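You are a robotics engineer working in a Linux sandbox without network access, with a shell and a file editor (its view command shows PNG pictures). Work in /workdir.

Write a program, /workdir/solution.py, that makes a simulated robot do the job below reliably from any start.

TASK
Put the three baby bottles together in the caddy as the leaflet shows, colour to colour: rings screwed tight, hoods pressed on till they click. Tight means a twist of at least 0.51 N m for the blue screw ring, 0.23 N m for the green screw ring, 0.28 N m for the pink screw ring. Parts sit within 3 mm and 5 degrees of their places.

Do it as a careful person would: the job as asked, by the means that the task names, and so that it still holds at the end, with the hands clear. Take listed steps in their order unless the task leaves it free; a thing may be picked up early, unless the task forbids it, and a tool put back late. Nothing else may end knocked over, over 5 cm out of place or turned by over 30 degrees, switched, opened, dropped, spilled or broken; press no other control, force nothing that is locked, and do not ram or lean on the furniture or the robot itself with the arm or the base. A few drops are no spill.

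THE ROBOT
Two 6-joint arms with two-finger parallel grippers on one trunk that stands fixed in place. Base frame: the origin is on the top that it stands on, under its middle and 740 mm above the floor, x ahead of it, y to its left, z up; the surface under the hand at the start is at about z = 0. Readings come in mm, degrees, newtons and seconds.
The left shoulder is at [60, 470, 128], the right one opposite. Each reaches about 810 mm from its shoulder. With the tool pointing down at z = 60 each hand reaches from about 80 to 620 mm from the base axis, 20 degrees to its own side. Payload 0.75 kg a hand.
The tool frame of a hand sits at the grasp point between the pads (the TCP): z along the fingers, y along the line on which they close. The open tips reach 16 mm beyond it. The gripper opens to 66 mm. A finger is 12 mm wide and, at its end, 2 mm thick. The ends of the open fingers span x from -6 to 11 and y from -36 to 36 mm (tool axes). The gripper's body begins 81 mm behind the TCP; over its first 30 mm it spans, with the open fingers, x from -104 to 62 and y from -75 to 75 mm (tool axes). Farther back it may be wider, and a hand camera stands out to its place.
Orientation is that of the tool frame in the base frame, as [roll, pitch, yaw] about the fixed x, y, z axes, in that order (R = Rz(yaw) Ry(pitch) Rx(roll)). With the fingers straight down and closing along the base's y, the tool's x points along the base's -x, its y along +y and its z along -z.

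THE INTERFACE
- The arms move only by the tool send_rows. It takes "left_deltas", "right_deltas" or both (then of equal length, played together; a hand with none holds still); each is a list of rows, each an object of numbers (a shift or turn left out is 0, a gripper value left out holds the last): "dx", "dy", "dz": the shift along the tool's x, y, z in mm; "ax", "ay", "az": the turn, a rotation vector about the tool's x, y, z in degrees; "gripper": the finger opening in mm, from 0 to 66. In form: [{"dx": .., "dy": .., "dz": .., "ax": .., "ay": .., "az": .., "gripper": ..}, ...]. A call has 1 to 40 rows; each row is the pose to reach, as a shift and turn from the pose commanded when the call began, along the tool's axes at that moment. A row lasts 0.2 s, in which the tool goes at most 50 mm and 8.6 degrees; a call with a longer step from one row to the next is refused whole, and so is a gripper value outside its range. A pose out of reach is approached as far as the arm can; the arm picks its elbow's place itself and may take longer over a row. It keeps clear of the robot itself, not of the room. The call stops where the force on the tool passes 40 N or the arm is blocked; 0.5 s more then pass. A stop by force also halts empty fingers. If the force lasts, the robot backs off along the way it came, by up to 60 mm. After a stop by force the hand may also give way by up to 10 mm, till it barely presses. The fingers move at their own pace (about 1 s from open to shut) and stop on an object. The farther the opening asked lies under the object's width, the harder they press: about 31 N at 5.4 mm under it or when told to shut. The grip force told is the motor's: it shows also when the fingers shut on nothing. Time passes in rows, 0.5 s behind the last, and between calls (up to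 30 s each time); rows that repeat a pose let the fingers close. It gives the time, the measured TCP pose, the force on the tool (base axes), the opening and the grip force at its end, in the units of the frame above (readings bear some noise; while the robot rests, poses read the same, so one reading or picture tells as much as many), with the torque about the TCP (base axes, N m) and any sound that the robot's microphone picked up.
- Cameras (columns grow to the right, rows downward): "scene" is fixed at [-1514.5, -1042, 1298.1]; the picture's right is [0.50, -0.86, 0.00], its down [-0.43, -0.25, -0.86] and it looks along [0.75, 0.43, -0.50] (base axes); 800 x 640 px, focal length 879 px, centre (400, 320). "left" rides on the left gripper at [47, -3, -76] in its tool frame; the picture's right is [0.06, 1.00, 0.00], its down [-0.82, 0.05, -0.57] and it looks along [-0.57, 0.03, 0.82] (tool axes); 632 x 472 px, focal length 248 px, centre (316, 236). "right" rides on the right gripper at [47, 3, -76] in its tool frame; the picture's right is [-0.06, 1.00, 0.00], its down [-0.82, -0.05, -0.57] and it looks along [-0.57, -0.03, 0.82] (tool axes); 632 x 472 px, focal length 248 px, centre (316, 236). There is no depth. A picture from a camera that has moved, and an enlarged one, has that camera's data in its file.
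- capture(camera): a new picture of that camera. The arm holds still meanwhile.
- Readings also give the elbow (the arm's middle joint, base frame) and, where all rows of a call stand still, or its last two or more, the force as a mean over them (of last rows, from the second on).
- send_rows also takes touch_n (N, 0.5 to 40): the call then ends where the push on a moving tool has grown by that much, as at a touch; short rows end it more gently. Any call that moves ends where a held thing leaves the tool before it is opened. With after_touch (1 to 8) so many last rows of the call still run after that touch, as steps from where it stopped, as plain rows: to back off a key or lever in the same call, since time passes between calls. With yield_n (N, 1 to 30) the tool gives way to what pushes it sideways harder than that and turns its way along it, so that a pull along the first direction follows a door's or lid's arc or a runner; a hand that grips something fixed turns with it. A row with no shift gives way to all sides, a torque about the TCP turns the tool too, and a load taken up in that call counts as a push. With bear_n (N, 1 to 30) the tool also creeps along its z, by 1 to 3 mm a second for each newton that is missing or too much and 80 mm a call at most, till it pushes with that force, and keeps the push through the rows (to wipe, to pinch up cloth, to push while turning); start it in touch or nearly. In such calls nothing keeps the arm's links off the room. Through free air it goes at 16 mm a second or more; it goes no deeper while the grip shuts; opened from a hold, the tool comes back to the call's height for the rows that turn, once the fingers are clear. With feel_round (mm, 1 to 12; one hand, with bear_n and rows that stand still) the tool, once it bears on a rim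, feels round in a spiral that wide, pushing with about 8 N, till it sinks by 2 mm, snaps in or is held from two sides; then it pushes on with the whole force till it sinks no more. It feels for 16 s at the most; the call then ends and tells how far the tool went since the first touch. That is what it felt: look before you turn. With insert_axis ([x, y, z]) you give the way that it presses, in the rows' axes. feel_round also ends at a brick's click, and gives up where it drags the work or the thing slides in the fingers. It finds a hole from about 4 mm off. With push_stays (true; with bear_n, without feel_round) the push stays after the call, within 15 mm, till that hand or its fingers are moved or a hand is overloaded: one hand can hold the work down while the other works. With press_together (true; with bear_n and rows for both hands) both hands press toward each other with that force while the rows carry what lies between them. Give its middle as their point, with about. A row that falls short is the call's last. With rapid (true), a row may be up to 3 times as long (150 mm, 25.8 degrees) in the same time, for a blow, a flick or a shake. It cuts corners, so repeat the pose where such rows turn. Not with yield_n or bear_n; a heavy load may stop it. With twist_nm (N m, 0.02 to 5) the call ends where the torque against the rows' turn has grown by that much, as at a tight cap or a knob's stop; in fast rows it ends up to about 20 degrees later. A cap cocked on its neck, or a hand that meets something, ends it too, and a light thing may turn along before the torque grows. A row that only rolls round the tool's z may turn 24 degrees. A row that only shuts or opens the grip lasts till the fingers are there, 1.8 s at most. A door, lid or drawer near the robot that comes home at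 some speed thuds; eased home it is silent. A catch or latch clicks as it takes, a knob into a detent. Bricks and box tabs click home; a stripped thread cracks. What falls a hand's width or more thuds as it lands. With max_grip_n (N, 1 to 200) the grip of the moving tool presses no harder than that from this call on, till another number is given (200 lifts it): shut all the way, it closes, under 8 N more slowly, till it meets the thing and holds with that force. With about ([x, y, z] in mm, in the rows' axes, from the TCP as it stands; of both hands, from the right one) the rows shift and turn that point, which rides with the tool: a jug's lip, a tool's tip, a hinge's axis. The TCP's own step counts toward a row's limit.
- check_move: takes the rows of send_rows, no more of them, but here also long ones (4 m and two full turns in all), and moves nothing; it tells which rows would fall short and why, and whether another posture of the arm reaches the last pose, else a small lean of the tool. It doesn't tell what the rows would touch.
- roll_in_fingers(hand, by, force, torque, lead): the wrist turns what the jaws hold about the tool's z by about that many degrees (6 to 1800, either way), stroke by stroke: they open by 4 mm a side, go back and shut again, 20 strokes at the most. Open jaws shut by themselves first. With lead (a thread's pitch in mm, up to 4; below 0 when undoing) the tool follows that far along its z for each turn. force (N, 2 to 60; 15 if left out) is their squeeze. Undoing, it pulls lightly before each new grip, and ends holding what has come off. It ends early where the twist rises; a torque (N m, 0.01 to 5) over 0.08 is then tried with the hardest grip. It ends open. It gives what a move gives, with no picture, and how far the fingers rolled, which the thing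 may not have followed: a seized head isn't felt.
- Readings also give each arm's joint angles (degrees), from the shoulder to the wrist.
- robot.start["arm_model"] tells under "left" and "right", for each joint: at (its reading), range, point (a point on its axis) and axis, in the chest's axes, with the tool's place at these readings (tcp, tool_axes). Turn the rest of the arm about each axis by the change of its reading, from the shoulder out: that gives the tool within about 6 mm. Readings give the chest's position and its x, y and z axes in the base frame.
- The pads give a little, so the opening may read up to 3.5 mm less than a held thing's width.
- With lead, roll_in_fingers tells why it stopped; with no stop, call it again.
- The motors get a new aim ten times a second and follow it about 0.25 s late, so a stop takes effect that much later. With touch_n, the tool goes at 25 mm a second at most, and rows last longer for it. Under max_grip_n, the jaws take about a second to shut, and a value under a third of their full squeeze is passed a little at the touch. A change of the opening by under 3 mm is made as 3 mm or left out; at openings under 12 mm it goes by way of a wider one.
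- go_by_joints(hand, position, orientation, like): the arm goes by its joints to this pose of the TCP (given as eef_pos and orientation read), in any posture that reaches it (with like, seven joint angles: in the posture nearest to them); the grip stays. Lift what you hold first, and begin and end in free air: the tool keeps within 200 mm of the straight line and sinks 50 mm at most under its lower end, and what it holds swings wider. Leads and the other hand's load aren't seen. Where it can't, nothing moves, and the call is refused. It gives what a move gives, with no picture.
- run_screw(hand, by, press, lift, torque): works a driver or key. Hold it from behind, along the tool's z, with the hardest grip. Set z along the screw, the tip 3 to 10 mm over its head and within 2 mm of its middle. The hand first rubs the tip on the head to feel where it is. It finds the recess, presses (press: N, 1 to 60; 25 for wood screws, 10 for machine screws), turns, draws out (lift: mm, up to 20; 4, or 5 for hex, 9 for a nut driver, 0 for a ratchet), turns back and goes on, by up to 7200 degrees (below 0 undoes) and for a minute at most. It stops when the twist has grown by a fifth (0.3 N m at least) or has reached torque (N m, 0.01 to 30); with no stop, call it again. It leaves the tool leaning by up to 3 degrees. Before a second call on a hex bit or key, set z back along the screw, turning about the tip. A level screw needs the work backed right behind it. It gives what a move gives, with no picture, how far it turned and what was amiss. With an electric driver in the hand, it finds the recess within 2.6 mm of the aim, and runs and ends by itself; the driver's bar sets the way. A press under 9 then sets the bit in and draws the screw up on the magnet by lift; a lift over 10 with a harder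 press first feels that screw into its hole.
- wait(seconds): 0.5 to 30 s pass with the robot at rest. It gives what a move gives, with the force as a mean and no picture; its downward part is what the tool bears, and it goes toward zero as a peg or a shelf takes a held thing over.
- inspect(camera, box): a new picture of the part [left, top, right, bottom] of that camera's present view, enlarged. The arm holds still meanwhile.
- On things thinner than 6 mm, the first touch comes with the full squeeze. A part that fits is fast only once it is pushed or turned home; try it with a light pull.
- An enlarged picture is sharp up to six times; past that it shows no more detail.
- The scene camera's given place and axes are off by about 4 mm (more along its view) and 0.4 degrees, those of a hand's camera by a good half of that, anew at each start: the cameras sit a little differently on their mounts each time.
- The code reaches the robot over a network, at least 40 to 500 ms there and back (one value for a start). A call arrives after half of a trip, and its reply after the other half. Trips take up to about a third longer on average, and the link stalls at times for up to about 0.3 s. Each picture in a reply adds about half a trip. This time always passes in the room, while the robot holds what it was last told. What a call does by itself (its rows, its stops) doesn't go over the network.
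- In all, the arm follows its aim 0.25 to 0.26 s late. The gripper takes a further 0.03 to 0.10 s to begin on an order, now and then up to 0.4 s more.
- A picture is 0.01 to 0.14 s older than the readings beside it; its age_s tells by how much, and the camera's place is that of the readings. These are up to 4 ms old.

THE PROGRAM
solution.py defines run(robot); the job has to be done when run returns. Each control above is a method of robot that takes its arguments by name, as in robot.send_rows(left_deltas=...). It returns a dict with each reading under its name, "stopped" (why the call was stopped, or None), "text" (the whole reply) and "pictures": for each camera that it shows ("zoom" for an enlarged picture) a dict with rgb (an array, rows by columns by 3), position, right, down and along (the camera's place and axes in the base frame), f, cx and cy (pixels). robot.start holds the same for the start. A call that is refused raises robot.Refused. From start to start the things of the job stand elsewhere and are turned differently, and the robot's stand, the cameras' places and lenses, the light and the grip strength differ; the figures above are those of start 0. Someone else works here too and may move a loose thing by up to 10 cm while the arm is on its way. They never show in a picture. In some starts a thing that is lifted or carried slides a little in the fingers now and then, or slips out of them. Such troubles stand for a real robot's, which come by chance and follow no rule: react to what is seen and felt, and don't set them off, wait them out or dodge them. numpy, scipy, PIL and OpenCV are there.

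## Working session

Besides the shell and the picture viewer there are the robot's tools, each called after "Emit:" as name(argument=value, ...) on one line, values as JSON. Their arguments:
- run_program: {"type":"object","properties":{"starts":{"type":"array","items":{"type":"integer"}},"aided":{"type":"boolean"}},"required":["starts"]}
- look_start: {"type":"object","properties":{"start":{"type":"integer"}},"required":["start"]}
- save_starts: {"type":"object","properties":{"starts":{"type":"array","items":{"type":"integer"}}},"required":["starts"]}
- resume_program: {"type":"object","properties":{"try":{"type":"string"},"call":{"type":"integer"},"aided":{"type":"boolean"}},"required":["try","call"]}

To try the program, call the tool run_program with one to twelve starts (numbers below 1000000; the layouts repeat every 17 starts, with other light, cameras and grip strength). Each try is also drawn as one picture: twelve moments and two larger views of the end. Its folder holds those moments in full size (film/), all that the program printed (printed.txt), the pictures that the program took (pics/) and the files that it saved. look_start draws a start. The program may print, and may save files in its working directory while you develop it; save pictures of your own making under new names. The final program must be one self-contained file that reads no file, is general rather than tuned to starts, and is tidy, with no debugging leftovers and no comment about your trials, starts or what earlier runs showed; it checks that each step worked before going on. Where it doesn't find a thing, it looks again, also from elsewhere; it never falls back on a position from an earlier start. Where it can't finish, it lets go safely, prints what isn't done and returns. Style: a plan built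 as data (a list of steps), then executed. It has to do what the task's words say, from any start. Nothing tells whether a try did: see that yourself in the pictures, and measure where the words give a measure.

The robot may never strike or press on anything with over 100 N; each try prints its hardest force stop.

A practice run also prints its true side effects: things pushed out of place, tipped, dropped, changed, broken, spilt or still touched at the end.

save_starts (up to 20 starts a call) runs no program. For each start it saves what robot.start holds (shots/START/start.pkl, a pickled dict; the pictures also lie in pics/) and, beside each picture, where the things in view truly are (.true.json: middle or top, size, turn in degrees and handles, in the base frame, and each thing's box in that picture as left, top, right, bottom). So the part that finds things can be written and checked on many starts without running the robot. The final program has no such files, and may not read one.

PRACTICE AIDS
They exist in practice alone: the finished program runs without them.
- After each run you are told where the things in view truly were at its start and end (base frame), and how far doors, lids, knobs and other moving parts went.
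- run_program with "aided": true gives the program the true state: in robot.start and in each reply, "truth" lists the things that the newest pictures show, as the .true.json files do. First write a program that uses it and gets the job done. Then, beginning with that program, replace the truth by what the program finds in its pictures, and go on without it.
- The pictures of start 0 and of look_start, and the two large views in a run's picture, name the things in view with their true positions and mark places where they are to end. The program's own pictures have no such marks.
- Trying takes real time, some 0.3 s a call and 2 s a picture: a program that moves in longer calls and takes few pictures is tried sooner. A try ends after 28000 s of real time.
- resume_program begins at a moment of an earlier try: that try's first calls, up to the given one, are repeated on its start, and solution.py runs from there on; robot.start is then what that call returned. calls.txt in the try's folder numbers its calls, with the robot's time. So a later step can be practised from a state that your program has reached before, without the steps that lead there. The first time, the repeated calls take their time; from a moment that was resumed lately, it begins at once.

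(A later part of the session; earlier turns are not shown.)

View /workdir/pics/v.png

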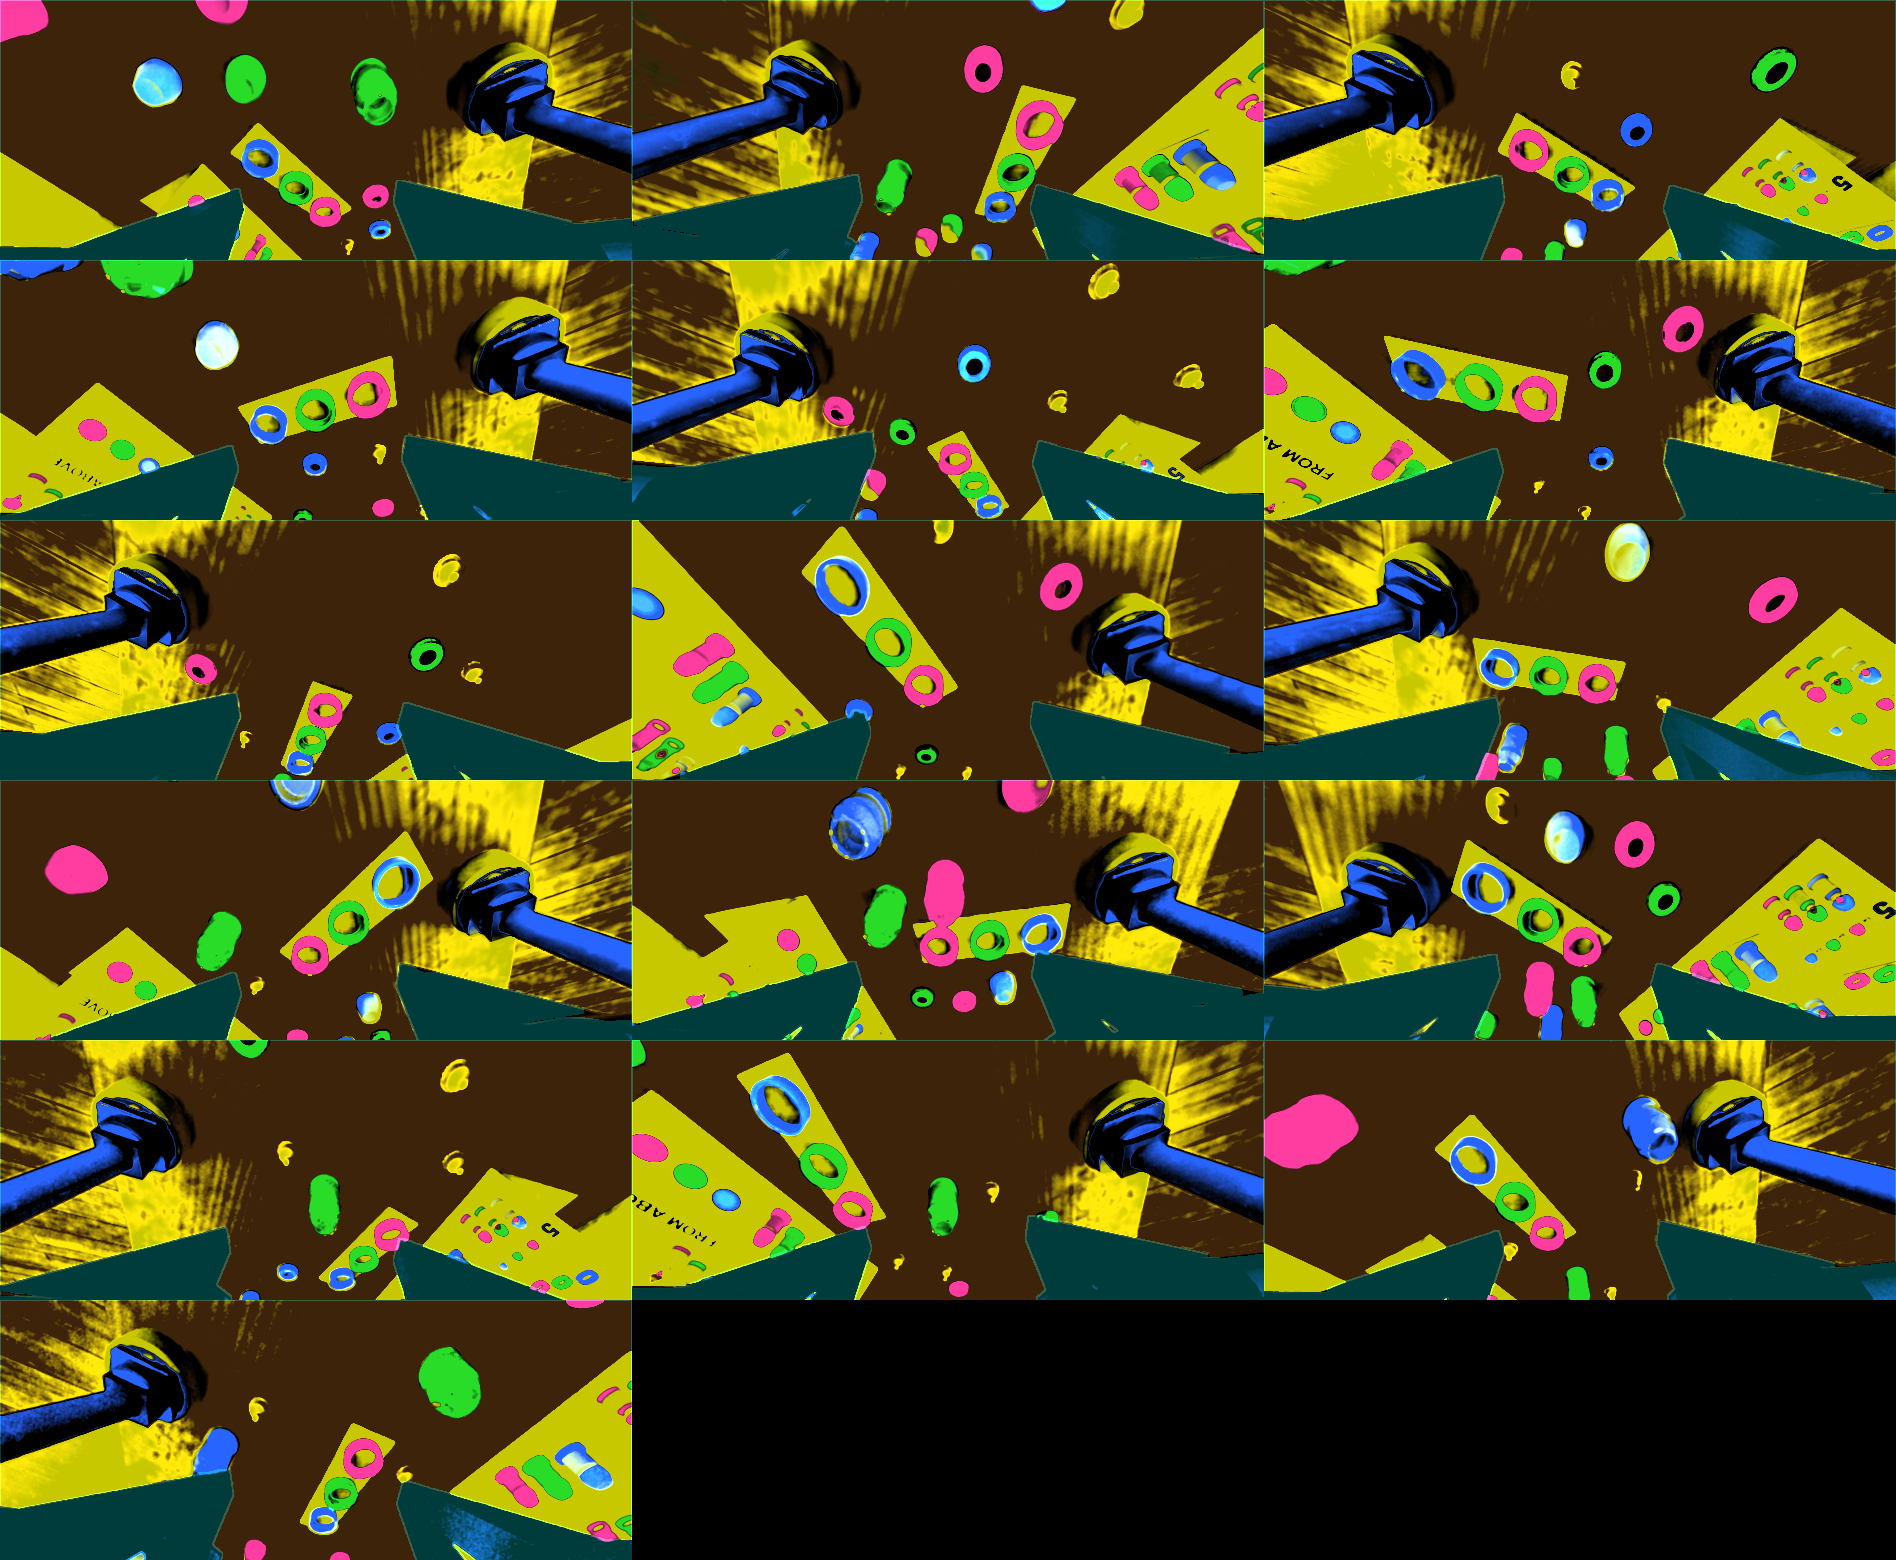

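```bash
cd /workdir; ls; ls src dev runs; wc -l src/*.py; cat src/a_geometry.py src/b_arm.py
```

```text
build.py
dev
mont.py
pics
runs
shots
solution.py
src
start0
truth.py
dev:
a1.py
ba.py
base0.py
base1.py
base2.py
base3.py
e1.py
e2.py
e3.py
e4.py
e5.py
feas.py
fr.py
geo.py
kin.py
mk.py
off.py
pnp.py
prof.py
sol.py
spy.py
t1.py
truth_.py
views.py
vis0.py

runs:
002_start1
003_start14
004_start14
005_start2
006_start14
006_start2
007_start14
007_start3
008_start14
009_start2
010_start2
011_start14
011_start3
012_start14
013_start14
014_start14
015_start14
016_start14
017_start14
018_start14
019_start14
020_start14
021_start14
022_start14
023_start14
024_start14
025_start12
025_start4
026_start18
026_start23
026_start25
026_start28
026_start32
026_start33

src:
a_geometry.py
b_arm.py
c_room.py
d_vision.py
  118 src/a_geometry.py
  229 src/b_arm.py
  114 src/c_room.py
   69 src/d_vision.py
  530 total
"""Put three baby bottles together in their caddy.

Both hands first look over the table; those pictures locate the parts and calibrate the arms.
Then the steps of PLAN run in the leaflet's order, each guided and checked by close pictures.
Lengths are in mm, angles in degrees.
"""
import cv2
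import numpy as np
from scipy.optimize import least_squares
from scipy.spatial.transform import Rotation

COLOURS = ("blue", "green", "pink")
TIGHT_NM = {"blue": 0.51, "green": 0.23, "pink": 0.28}
UP = np.array([0.0, 0.0, 1.0])

# Every part is round: its section as (radius, height) corners, running anticlockwise.
SECTIONS = {
    "bottle": [(0, 0), (22.3, 0), (25, 2.8), (25, 82), (17, 93), (17.8, 96), (17.8, 102),
               (17.5, 106), (0, 106)],
    "teat": [(0, 0), (13, 0), (13, 2.5), (17, 2.5), (17, 4.8), (12.4, 4.8), (12.4, 17.5),
             (10.8, 20), (5.1, 27.6), (5.1, 35.6), (2.8, 38), (0, 39)],
    "ring": [(24.5, 0), (24.5, 3.8), (22.2, 4.3), (22.2, 15), (21.2, 16), (13.4, 16), (13.4, 14),
             (18.5, 14), (18.5, 0), (24.5, 0)],
    "hood": [(0, 0), (25.6, 0), (25.6, 20), (17.6, 48.6), (16.1, 50.2), (0, 50.2)],
    "cup": [(26, 0), (30.5, 0), (30.5, 24), (28.3, 24), (26, 22), (26, 0)],
}
PLATE_TOP = 10.0
CUP_PITCH = 84.0


class Trouble(Exception):
    """A step went wrong in a way that a new attempt may mend."""


# ---------------------------------------------------------------- geometry

def norm(v):
    return np.linalg.norm(v, axis=-1)


def unit(v):
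    return v / np.maximum(norm(v), 1e-9)[..., None]


def spin(axis, degrees):
    """Rotation matrices about x, y or z (0, 1, 2), for one angle or an array of them."""
    angle = np.radians(degrees)
    i, j = (axis + 1) % 3, (axis + 2) % 3
    R = np.zeros(np.shape(angle) + (3, 3))
    R[..., axis, axis] = 1
    R[..., i, i] = R[..., j, j] = np.cos(angle)
    R[..., j, i] = np.sin(angle)
    R[..., i, j] = -np.sin(angle)
    return R


def turn(vector):
    return Rotation.from_rotvec(vector, degrees=True).as_matrix()


def turn_of(R):
    return Rotation.from_matrix(R).as_rotvec(degrees=True)


def angle_between(a, b):
    return np.degrees(np.arccos(np.clip(np.sum(a * b, -1), -1, 1)))


def swing(a, b):
    """The shortest rotation that takes direction a to direction b."""
    axis = np.cross(a, b)
    return turn(unit(axis if norm(axis) > 1e-9 else np.roll(a, 1)) * angle_between(a, b))


def heading(yaw):
    return spin(2, yaw)[..., 0]


def pointing(yaw, lean):
    """Tool orientation: fingers down, then leant to point along yaw, the camera behind them."""
    return spin(2, yaw) @ spin(1, 180.0 - np.asarray(lean))


class Thing:
    """A round part, placed by the middle of its underside and its axis."""

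    def __init__(self, kind, colour, base, axis=UP):
        self.kind, self.colour = kind, colour
        self.base, self.axis = np.array(base, float), np.array(axis, float)
        self.section = np.array(SECTIONS[kind], float)
        self.radius, self.height = self.section.max(0)

    def __str__(self):
        return self.kind if self.kind == "teat" else f"{self.colour} {self.kind}"

    def at(self, height):
        return self.base + height * self.axis

    @property
    def middle(self):
        return self.at(self.height / 2)

    @property
    def tilt(self):
        return angle_between(self.axis, UP)

    def copy(self):
        return Thing(self.kind, self.colour, self.base, self.axis)

    def posts(self):
        """Upright cylinders (x, y, radius, top) that enclose it."""
        if self.tilt > 20:
            return [(*self.at(h)[:2], self.radius + 4, self.at(h)[2] + self.radius)
                    for h in np.linspace(0.15, 0.85, 3) * self.height]
        steps = {"bottle": [(25, 88), (18, 106)], "teat": [(17, 5), (12.5, 22), (6, 39)],
                 "cup": [(48, 0), (30.5, 24)]}.get(self.kind, [(self.radius, self.height)])
        return [(*self.at(h)[:2], r, self.at(h)[2]) for r, h in steps]


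# ---------------------------------------------------------------- the arms

UPPER_ARM = np.array([59.6, 0.0, 300.0])
FOREARM, HAND = 300.0, 199.8
JOINT_LOW = np.array([-90, -100, 6, -150, 20, -168.0])
JOINT_HIGH = np.array([75.3, 66, 172, 150, 122, 168.0])
JOINT_FRICTION = np.array([0.1, 0.45, 0.2, 0.08, 0.22, 0.12])   # degrees of lag
JOINT_BIAS = np.array([0, 0.3, -0.08, 0, 0, 0])
JOINT_STIFFNESS = np.array([3.7, 4.5, 6.0, 3.0, 1.5, 0.245])    # N m per degree
OPEN = 66.0

# Balls (x, y, z, radius) in the tool frame; a finger's y counts from its pad.
FINGER_BALLS = np.array([(2.5, 1, 11, 5), (-2, 4, 0, 5), (7, 4, 0, 5), (-6, 7, -15, 7),
                         (11, 7, -15, 7), (-9, 10, -30, 10), (14, 10, -30, 10), (-12, 12, -47, 13),
                         (17, 12, -47, 13), (-12, 13, -66, 14), (17, 13, -66, 14)], float)
BODY_BALLS = np.array([(x, y, -91, 16) for x in (-8, 8) for y in (-61, -37, 37, 61)]
                      + [(x, y, -93, 17) for x in (-18, 18) for y in (-14, 14)]
                      + [(x, 0, z, 23) for x in (-55, -90) for z in (-114, -126)]
                      + [(51, 0, -86, 15), (0, 0, -125, 38), (0, 0, -160, 38)], float)


def hand_balls(gap):
    finger = FINGER_BALLS + [0, gap / 2, 0, 0]
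    return np.vstack([finger, finger * [1, -1, 1, 1], BODY_BALLS])


class Arm:
    """One arm. Joint angles are always as the motors read them; poses are the true ones."""

    def __init__(self, robot, name):
        self.robot, self.name = robot, name
        self.side = -1 if name == "left" else 1
        self.shoulder = np.array([60.0, -470.0 * self.side, 128.0])
        self.offset, self.sag = np.zeros(6), np.zeros(6)
        self.load = None
        self.read(robot.start)
        self.aim = self.q
        self.in_step = False
        picture = robot.start["pictures"][name]
        p, R = self.chain(self.q)[:2]
        axes = np.array([picture[key] for key in ("right", "down", "along")]).T
        self.drawn_mount = R.T @ (picture["position"] - p), turn(turn_of(R.T @ axes))
        self.mount = self.drawn_mount

    # -- kinematics, for one posture or an array of them

    def chain(self, q):
        """Tool position and orientation, then a point on each joint's axis and that axis."""
        R1 = spin(2, self.side * q[..., 0])
        R3 = R1 @ spin(1, q[..., 1] + q[..., 2])
        R4 = R3 @ spin(2, self.side * q[..., 3])
        R = R4 @ spin(1, q[..., 4]) @ spin(2, self.side * q[..., 5])
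        elbow = self.shoulder + R1 @ spin(1, q[..., 1]) @ UPPER_ARM
        wrist = elbow + FOREARM * R3[..., 2]
        shoulder = np.broadcast_to(self.shoulder, elbow.shape)
        points = np.stack([shoulder, shoulder, elbow, wrist, wrist, wrist], -2)
        axes = np.stack([self.side * R1[..., 2], R1[..., 1], R1[..., 1], self.side * R3[..., 2],
                         R4[..., 1], self.side * R[..., 2]], -2)
        return wrist + HAND * R[..., 2], R, points, axes

    def unchain(self, p, R, flip=1):
        """The joint angles of a tool pose; NaN where it is out of reach."""
        w = p - HAND * R[..., 2] - self.shoulder
        reach, upper = norm(w), norm(UPPER_ARM)
        with np.errstate(invalid="ignore"):
            up = np.arctan2(norm(w[..., :2]), w[..., 2]) - np.arccos(
                (upper ** 2 + reach ** 2 - FOREARM ** 2) / (2 * upper * reach))
            fore = up + np.pi - np.arccos(
                (upper ** 2 + FOREARM ** 2 - reach ** 2) / (2 * upper * FOREARM))
        azimuth = np.arctan2(w[..., 1], w[..., 0])
        second = up - np.arctan2(UPPER_ARM[0], UPPER_ARM[2])
        M = np.swapaxes(spin(2, np.degrees(azimuth)) @ spin(1, np.degrees(fore)), -1, -2) @ R
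        return np.degrees(np.stack([
            self.side * azimuth, second, fore - second,
            self.side * np.arctan2(flip * M[..., 1, 2], flip * M[..., 0, 2]),
            flip * np.arccos(np.clip(M[..., 2, 2], -1, 1)),
            self.side * np.arctan2(flip * M[..., 2, 1], -flip * M[..., 2, 0])], -1))

    def torques(self, q, force, at=None):
        """Joint torques (N m) of a force on the tool's point, or on the point at."""
        p, _, points, axes = self.chain(q)
        arms = (p if at is None else at)[..., None, :] - points
        return np.sum(np.cross(arms, force) * axes, -1) / 1000

    def weight(self, q):
        """Joint torques (N m) of the arm's own weight."""
        p, _, points, _ = self.chain(q)
        ends = points[..., 1, :], points[..., 2, :], points[..., 3, :], p
        return sum(self.torques(q, -9.81 * kg * UP, (a + b) / 2) * (np.arange(6) < joints)
                   for a, b, kg, joints in zip(ends, ends[1:], (1.2, 1.2, 0.9), (2, 3, 6)))

    def error(self, q):
        return self.offset + self.sag * self.weight(q)

    def pose(self, q=None):
        q = self.q if q is None else q
        return self.chain(q + self.error(q))[:2]

    def solve(self, p, R):
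        q = self.unchain(p, R)
        return q - self.error(q - self.error(q))

    def camera(self, p, R):
        return p + R @ self.mount[0], R @ self.mount[1]

    def balls(self, q, gap):
        """Centres and radii of balls that enclose the hand and the two links."""
        p, R, points, _ = self.chain(q + self.offset)
        hand = hand_balls(gap)
        centres = [p[..., None, :] + hand[:, :3] @ np.swapaxes(R, -1, -2)]
        for a, b in ((3, 2), (2, 1)):
            start, end = points[..., a:a + 1, :], points[..., b:b + 1, :]
            centres.append(start + (end - start) * np.linspace(0, 1, 6, endpoint=False)[:, None])
        return np.concatenate(centres, -2), np.r_[hand[:, 3], [42] * 12]

    # -- moving

    def read(self, reply):
        reading = lambda key: np.array(reply[f"{self.name}_{key}"], float)
        R = Rotation.from_euler("xyz", reading("orientation"), degrees=True).as_matrix()
        self.q = self.unchain(reading("eef_pos"), R)
        self.force, self.torque = reading("contact_force"), reading("torque")
        self.gap = float(reading("finger_gap"))
        self.heard = str(reply.get("heard") or "")

    def lead(self, q, way):
        """How far the aim must lie beyond q for joints that move the given way (-1 to 1)."""
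        weight = self.weight(q)
        return way * (JOINT_FRICTION + 0.07 * abs(weight)) - 0.11 * weight - JOINT_BIAS

    def rows(self, aims, start):
        p0, R0 = self.chain(start)[:2]
        p, R = self.chain(np.array(aims))[:2]
        steps = np.c_[(p - p0) @ R0, turn_of(R0.T @ R)]
        return [dict(zip(("dx", "dy", "dz", "ax", "ay", "az"), map(float, s))) for s in steps]

    def subdivide(self, path, mm, degrees):
        """The postures after path[0], with more put between so that the tool's steps are short."""
        out = []
        for a, b in zip(path, path[1:]):
            p, R = self.chain(np.linspace(a, b, 9))[:2]
            shift = 8 * norm(np.diff(p, axis=0)).max()
            twist = 8 * norm(turn_of(np.swapaxes(R[:-1], 1, 2) @ R[1:])).max()
            count = int(max(shift / mm, twist / degrees)) + 1
            out += list(np.linspace(a, b, count + 1)[1:])
        return out

    def send(self, aims, gripper=None, **options):
        """Play these aims; give the reason if the robot stopped early."""
        aims = self.subdivide([self.aim, *aims], 46, 8.2)
        for first in range(0, len(aims), 40):
            part = aims[first:first + 40]
            rows = self.rows(part, self.aim)
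            if gripper is not None:
                rows = [dict(row, gripper=float(gripper)) for row in rows]
            reply = self.robot.send_rows(**{f"{self.name}_deltas": rows}, **options)
            self.read(reply)
            self.aim = part[-1]
            stop = reply["stopped"] or ("out of reach" in reply["text"] and "out of reach")
            if stop:
                self.aim, self.in_step = self.q, False
                return stop
        return None

    def follow(self, path, push=0 * UP, **options):
        """Go through these postures, each joint led by its friction and by the push to exert."""
        q = self.q
        middle = self.lead(q, 0)
        way = np.clip((self.aim - q - middle) / (self.lead(q, 1) - middle), -1, 1)
        aims = []
        for target in path:
            moving = np.clip(abs(target - q) / 0.04, 0, 1)
            way = (1 - moving) * 0.7 * way + moving * np.sign(target - q)
            q = target
            aims.append(q + self.lead(q, way) + self.torques(q, push) / JOINT_STIFFNESS)
        return self.send(aims, **options)

    def straight(self, p, R, step, start=None):
        """Postures along the straight line to a pose."""
        p0, R0 = start or self.pose()
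        twist = turn_of(R0.T @ R)
        count = int(max(norm(p - p0) / step, norm(twist) / 6)) + 1
        t = np.arange(1, count + 1)[:, None] / count
        return self.solve(p0 + t * (p - p0), R0 @ turn(t * twist))

    def line(self, p, R, step=15, **options):
        path = self.straight(p, R, step)
        if np.isnan(path).any():
            raise Trouble(f"the {self.name} hand cannot reach there")
        stop = self.follow(path, **options)
        if stop:
            raise Trouble(f"the {self.name} hand was stopped: {stop}")

    def settle(self, p, R, across=0.8, along=2.0):
        """Go to a pose and correct until the readings agree with it."""
        for _ in range(6):
            self.line(p, R)
            miss = self.pose()[0] - p
            if norm(miss[:2]) < across and abs(miss[2]) < along:
                break

    def grip(self, gap, force=200):
        self.send([self.aim], gripper=gap, max_grip_n=force)

    def fall_in_step(self):
        """In free air: make the robot's commanded pose known again, as after a stop."""
        if self.in_step:
            return
        aim = self.q + self.lead(self.q, 0)
        p, R = self.chain(aim)[:2]
        try:
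            self.read(self.robot.go_by_joints(
                hand=self.name, position=p.tolist(), like=np.insert(aim, 2, 0).tolist(),
                orientation=Rotation.from_matrix(R).as_euler("xyz", degrees=True).tolist()))
        except self.robot.Refused:
            return
        self.aim, self.in_step = aim, True

    def allowed(self, path):
        """Ask the robot whether it would follow these postures."""
        path = self.subdivide([self.aim, *path], 60, 20)
        keep = np.unique(np.linspace(0, len(path) - 1, 40).round().astype(int))
        rows = self.rows([path[i] for i in keep], self.aim)
        try:
            return "fall short" not in self.robot.check_move(**{f"{self.name}_deltas": rows})["text"]
        except self.robot.Refused:
            return True
```

```bash
cd /workdir; cat src/c_room.py src/d_vision.py; cat build.py
```

```text
# ---------------------------------------------------------------- room to move

MAST_BALLS = np.array([(0, 0, 0, 52), (0, 0, 45, 48)]
                      + [(-0.33 * h, 0, 90 + h, 42) for h in range(0, 400, 50)], float)
LEAFLET_WIDTH, LEAFLET_HEIGHT, LEAFLET_SLOPE = 420.0, 265.0, 0.5


def box_distance(*beyond):
    """Signed distance to a box, from how far a point lies beyond each pair of its faces."""
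    beyond = np.stack(np.broadcast_arrays(*beyond))
    return np.sqrt(np.sum(np.maximum(beyond, 0) ** 2, 0)) + np.minimum(beyond.max(0), 0)


class Room:
    """What is known to stand on the table, and ways for the arms between it."""

    def __init__(self, arms):
        self.arms = arms
        self.things = []
        self.floor = 115.0      # until the table has been seen, keep above all that may be on it
        self.leaflet = np.array([450.0, 0, 0]), heading(0)   # middle of its foot line, way into it
        self.random = np.random.default_rng(0)

    def other(self, arm):
        return self.arms[self.arms[0] is arm]

    def clearance(self, arm, q, gap=OPEN, skip=(), partner=None, laden=False):
        """Least free distance for each posture; below zero where it can't be taken."""
        q = np.atleast_2d(q)
        valid = ((q >= JOINT_LOW) & (q <= JOINT_HIGH)).all(1)
        out = np.full(len(q), -99.0)
        for part in np.array_split(np.flatnonzero(valid), valid.sum() // 200 + 1):
            if len(part):
                out[part] = self.free_distance(arm, q[part], gap, skip, partner, laden)
        return out

    def free_distance(self, arm, q, gap, skip, partner, laden):
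        centres, radii = arm.balls(q, gap)
        p, R = arm.pose(q)
        if laden and arm.load:
            held = arm.load.in_hand
            spots = held.at(np.linspace(0.15, 0.85, 3)[:, None] * held.height)
            centres = np.concatenate([p[:, None] + spots @ np.swapaxes(R, 1, 2), centres], 1)
            radii = np.r_[[held.radius + 2] * 3, radii]
        held = [a.load for a in self.arms]
        posts = np.array([post for t in self.things if t not in skip and t not in held
                          for post in t.posts()] + [(*self.other(arm).shoulder[:2], 95, 170)])
        hand = slice(None, -10)
        x, y, z = (centres[..., i, None] for i in range(3))
        free = [box_distance(np.hypot(x - posts[:, 0], y - posts[:, 1]) - posts[:, 2],
                             z - posts[:, 3]).min(2) - radii]
        free.append(centres[:, hand, 2] - radii[hand] - self.floor)
        balls = MAST_BALLS if partner is None else np.vstack([MAST_BALLS, np.column_stack(partner)])
        free.append((norm(centres[:, :, None] - balls[:, :3]) - balls[:, 3]).min(2) - radii)
        free.append(box_distance(norm(centres[:, hand, :2] - arm.shoulder[:2]) - 62,
                                 centres[:, hand, 2] - 175) - radii[hand])
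        foot, inward = self.leaflet
        depth, height = (centres - foot) @ inward, centres[..., 2]
        free.append(box_distance(
            (LEAFLET_SLOPE * height - depth) / np.hypot(1, LEAFLET_SLOPE), depth - 200,
            abs((centres - foot) @ np.cross(UP, inward)) - LEAFLET_WIDTH / 2,
            height - LEAFLET_HEIGHT) - radii - 4)
        return np.concatenate(free, 1).min(1)

    def routes(self, arm, goal, margin=22.0):
        """Ways from the present posture to the goal, as lists of postures, the shortest first."""
        other = self.other(arm)
        partner = other.balls(other.q, OPEN)
        free = lambda q: self.clearance(arm, np.clip(q, JOINT_LOW, JOINT_HIGH), arm.gap,
                                        partner=partner, laden=True)
        ends = np.array([arm.q, goal])
        end_free = free(ends)
        weights = np.array([8, 7, 5, 3, 3, 1.5])

        def passable(a, b):
            q = np.linspace(a, b, int(norm((b - a) * weights) / 18) + 2)
            away = norm((q[:, None] - ends) * weights)
            return (free(q) >= np.minimum((end_free - 3 + 0.15 * away).min(1), margin)).all()

        if passable(*ends):
            yield [goal]
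        p, R = arm.pose(ends)
        raised = [arm.solve(p + h * UP, R) for h in (30, 70, 120, 180)]
        mix = self.random.random((400, 1))
        loose = ends[0] + mix * (ends[1] - ends[0]) + self.random.random((400, 1)) * (
            self.random.normal(size=(400, 6)) * [25, 15, 15, 20, 15, 20] - [8, 25, 0, 0, 0, 0])
        vias = np.vstack(raised + [loose])
        vias = np.clip(vias[np.isfinite(vias).all(1)], JOINT_LOW + 1, JOINT_HIGH - 1)
        vias = vias[free(vias) > margin + 5]
        legs = norm((vias[:, None] - ends) * weights)
        first = [i for i in np.argsort(legs[:, 0])[:70] if passable(ends[0], vias[i])]
        last = [i for i in np.argsort(legs[:, 1])[:70] if passable(vias[i], ends[1])]
        length = lambda i, j: legs[i, 0] + norm((vias[i] - vias[j]) * weights) + legs[j, 1]
        for i, j in sorted(((i, j) for i in first for j in last), key=lambda ij: length(*ij))[:400]:
            if passable(vias[i], vias[j]):
                yield [vias[i], vias[j], goal]

    def travel(self, arm, goal):
        """Take the arm to a posture through free air."""
        arm.fall_in_step()
        for count, route in enumerate(self.routes(arm, goal)):
            if arm.allowed(route):
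                path = []
                for a, b in zip([arm.q, *route], route):
                    path += arm.subdivide([a, b], 30 if arm.load else 40, 7.5) + [b]
                stop = arm.follow(path[:-1])
                if stop:
                    raise Trouble(f"the {arm.name} arm was stopped on its way: {stop}")
                return
            if count > 5:
                break
        raise Trouble(f"no free way for the {arm.name} arm")


# ---------------------------------------------------------------- pictures

def ramp(x, zero, one):
    return np.clip((x - zero) / (one - zero), 0, 1)


class Picture:
    """A hand camera's picture, with maps of how much each pixel looks like each colour."""

    def __init__(self, arm, data):
        self.arm, self.rgb = arm, np.asarray(data["rgb"], np.float32)
        self.focal, self.centre = data["f"], np.array([data["cx"], data["cy"]])
        axes = np.array([data[key] for key in ("right", "down", "along")]).T
        R = turn(turn_of(axes)) @ arm.drawn_mount[1].T
        self.q = arm.unchain(data["position"] - R @ arm.drawn_mount[0], R)
        self.tone = np.sqrt(cv2.GaussianBlur(self.rgb, (0, 0), 0.7))
        self.place()

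    def place(self):
        self.tool = self.arm.pose(self.q)
        self.eye, self.axes = self.arm.camera(*self.tool)

    def project(self, points):
        d = (points - self.eye) @ self.axes
        return self.centre + self.focal * d[..., :2] / np.maximum(d[..., 2:], 1)

    def rays(self, pixels):
        return unit(np.insert((pixels - self.centre) / self.focal, 2, 1, -1) @ self.axes.T)

    def ground(self, pixels, z=0.0):
        rays = self.rays(pixels)
        return self.eye + rays * (z - self.eye[2]) / np.minimum(rays[..., 2:], -1e-3)

    @staticmethod
    def sample(image, pixels):
        at = (pixels - 0.5).astype(np.float32).reshape(len(pixels), -1, 2)
        values = cv2.remap(image, at, None, cv2.INTER_LINEAR, borderMode=cv2.BORDER_REPLICATE)
        return values.reshape(pixels.shape[:-1] + image.shape[2:])

    def table_colours(self):
        pixels = np.mgrid[4:self.rgb.shape[1]:8, 4:160:8].reshape(2, -1).T
        x, y, _ = self.ground(pixels).T
        return self.rgb[pixels[:, 1], pixels[:, 0]][(x > 120) & (x < 450) & (abs(y) < 650)]

    def classify(self, wood):
        """Make the maps; colours count relative to the table's, which undoes light and cast."""
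        r, g, b = np.moveaxis(np.log((self.tone ** 2 + 8) / (wood + 8)), -1, 0).astype(np.float32)
        cool = 0.86 * (b - g) - 0.51 * (r - g)      # from the table's colour to white and on to blue
        rosy = 0.86 * (r - g) + 0.51 * (b - g)      # from green to pink
        light = (r + g) / 2
        lit = ramp(np.maximum(np.maximum(r + 0.3, g), b - 0.4), -1.1, -0.7)
        blue = ramp(cool - 0.3 * np.minimum(r, 0), 0.6, 0.8) * ramp(abs(rosy + 0.3 * cool - 0.1), 0.45, 0.3)
        self.maps = {
            "pink": lit * ramp(rosy, 0.12, 0.28) * ramp(cool + 0.3 * rosy, -0.05, 0.1),
            "blue": lit * blue,
            "green": lit * ramp(rosy, -0.12, -0.28) * ramp(cool, -0.05, 0.1) * ramp(b - g, 0.75, 0.55),
            "wood": ramp(cool, 0.3, 0.2) * ramp(abs(rosy), 0.2, 0.12) * ramp(light, -0.9, -0.6),
            "paper": ramp(cool, 0.3, 0.42) * ramp(light, -0.2, 0.1),
        }
        pale = cool + 0.4 * light
        self.maps["cream"] = ramp(pale, 0.12, 0.26) * ramp(abs(rosy), 0.2, 0.12) * ramp(light, -0.4, -0.1)
        self.cool, self.rosy, self.light = cool, rosy, light
        dark = (np.maximum(np.maximum(r + 0.15, g - 0.1), b - 0.5) < -0.85).astype(np.uint8)
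        labels = cv2.connectedComponents(dark)[1]
        fingers = np.isin(labels, labels[-1]) & (dark > 0)
        self.maps["hidden"] = cv2.dilate(fingers.astype(np.float32), np.ones((5, 5)))
        self.maps["hidden"][[0, -1]] = self.maps["hidden"][:, [0, -1]] = 1

import sys,glob
# usage: build.py [extra.py ...]  -> solution.py (src/[a-y]_*.py + extras) and dev/sol.py (for offline import)
src=''.join(open(f).read() for f in sorted(glob.glob('/workdir/src/[a-y]_*.py')))
src=src.rstrip('\n')+'\n'
open('/workdir/dev/sol.py','w').write(src)
if '-n' not in sys.argv: open('/workdir/solution.py','w').write(src+''.join('\n\n'+open(f).read() for f in sys.argv[1:]))
```

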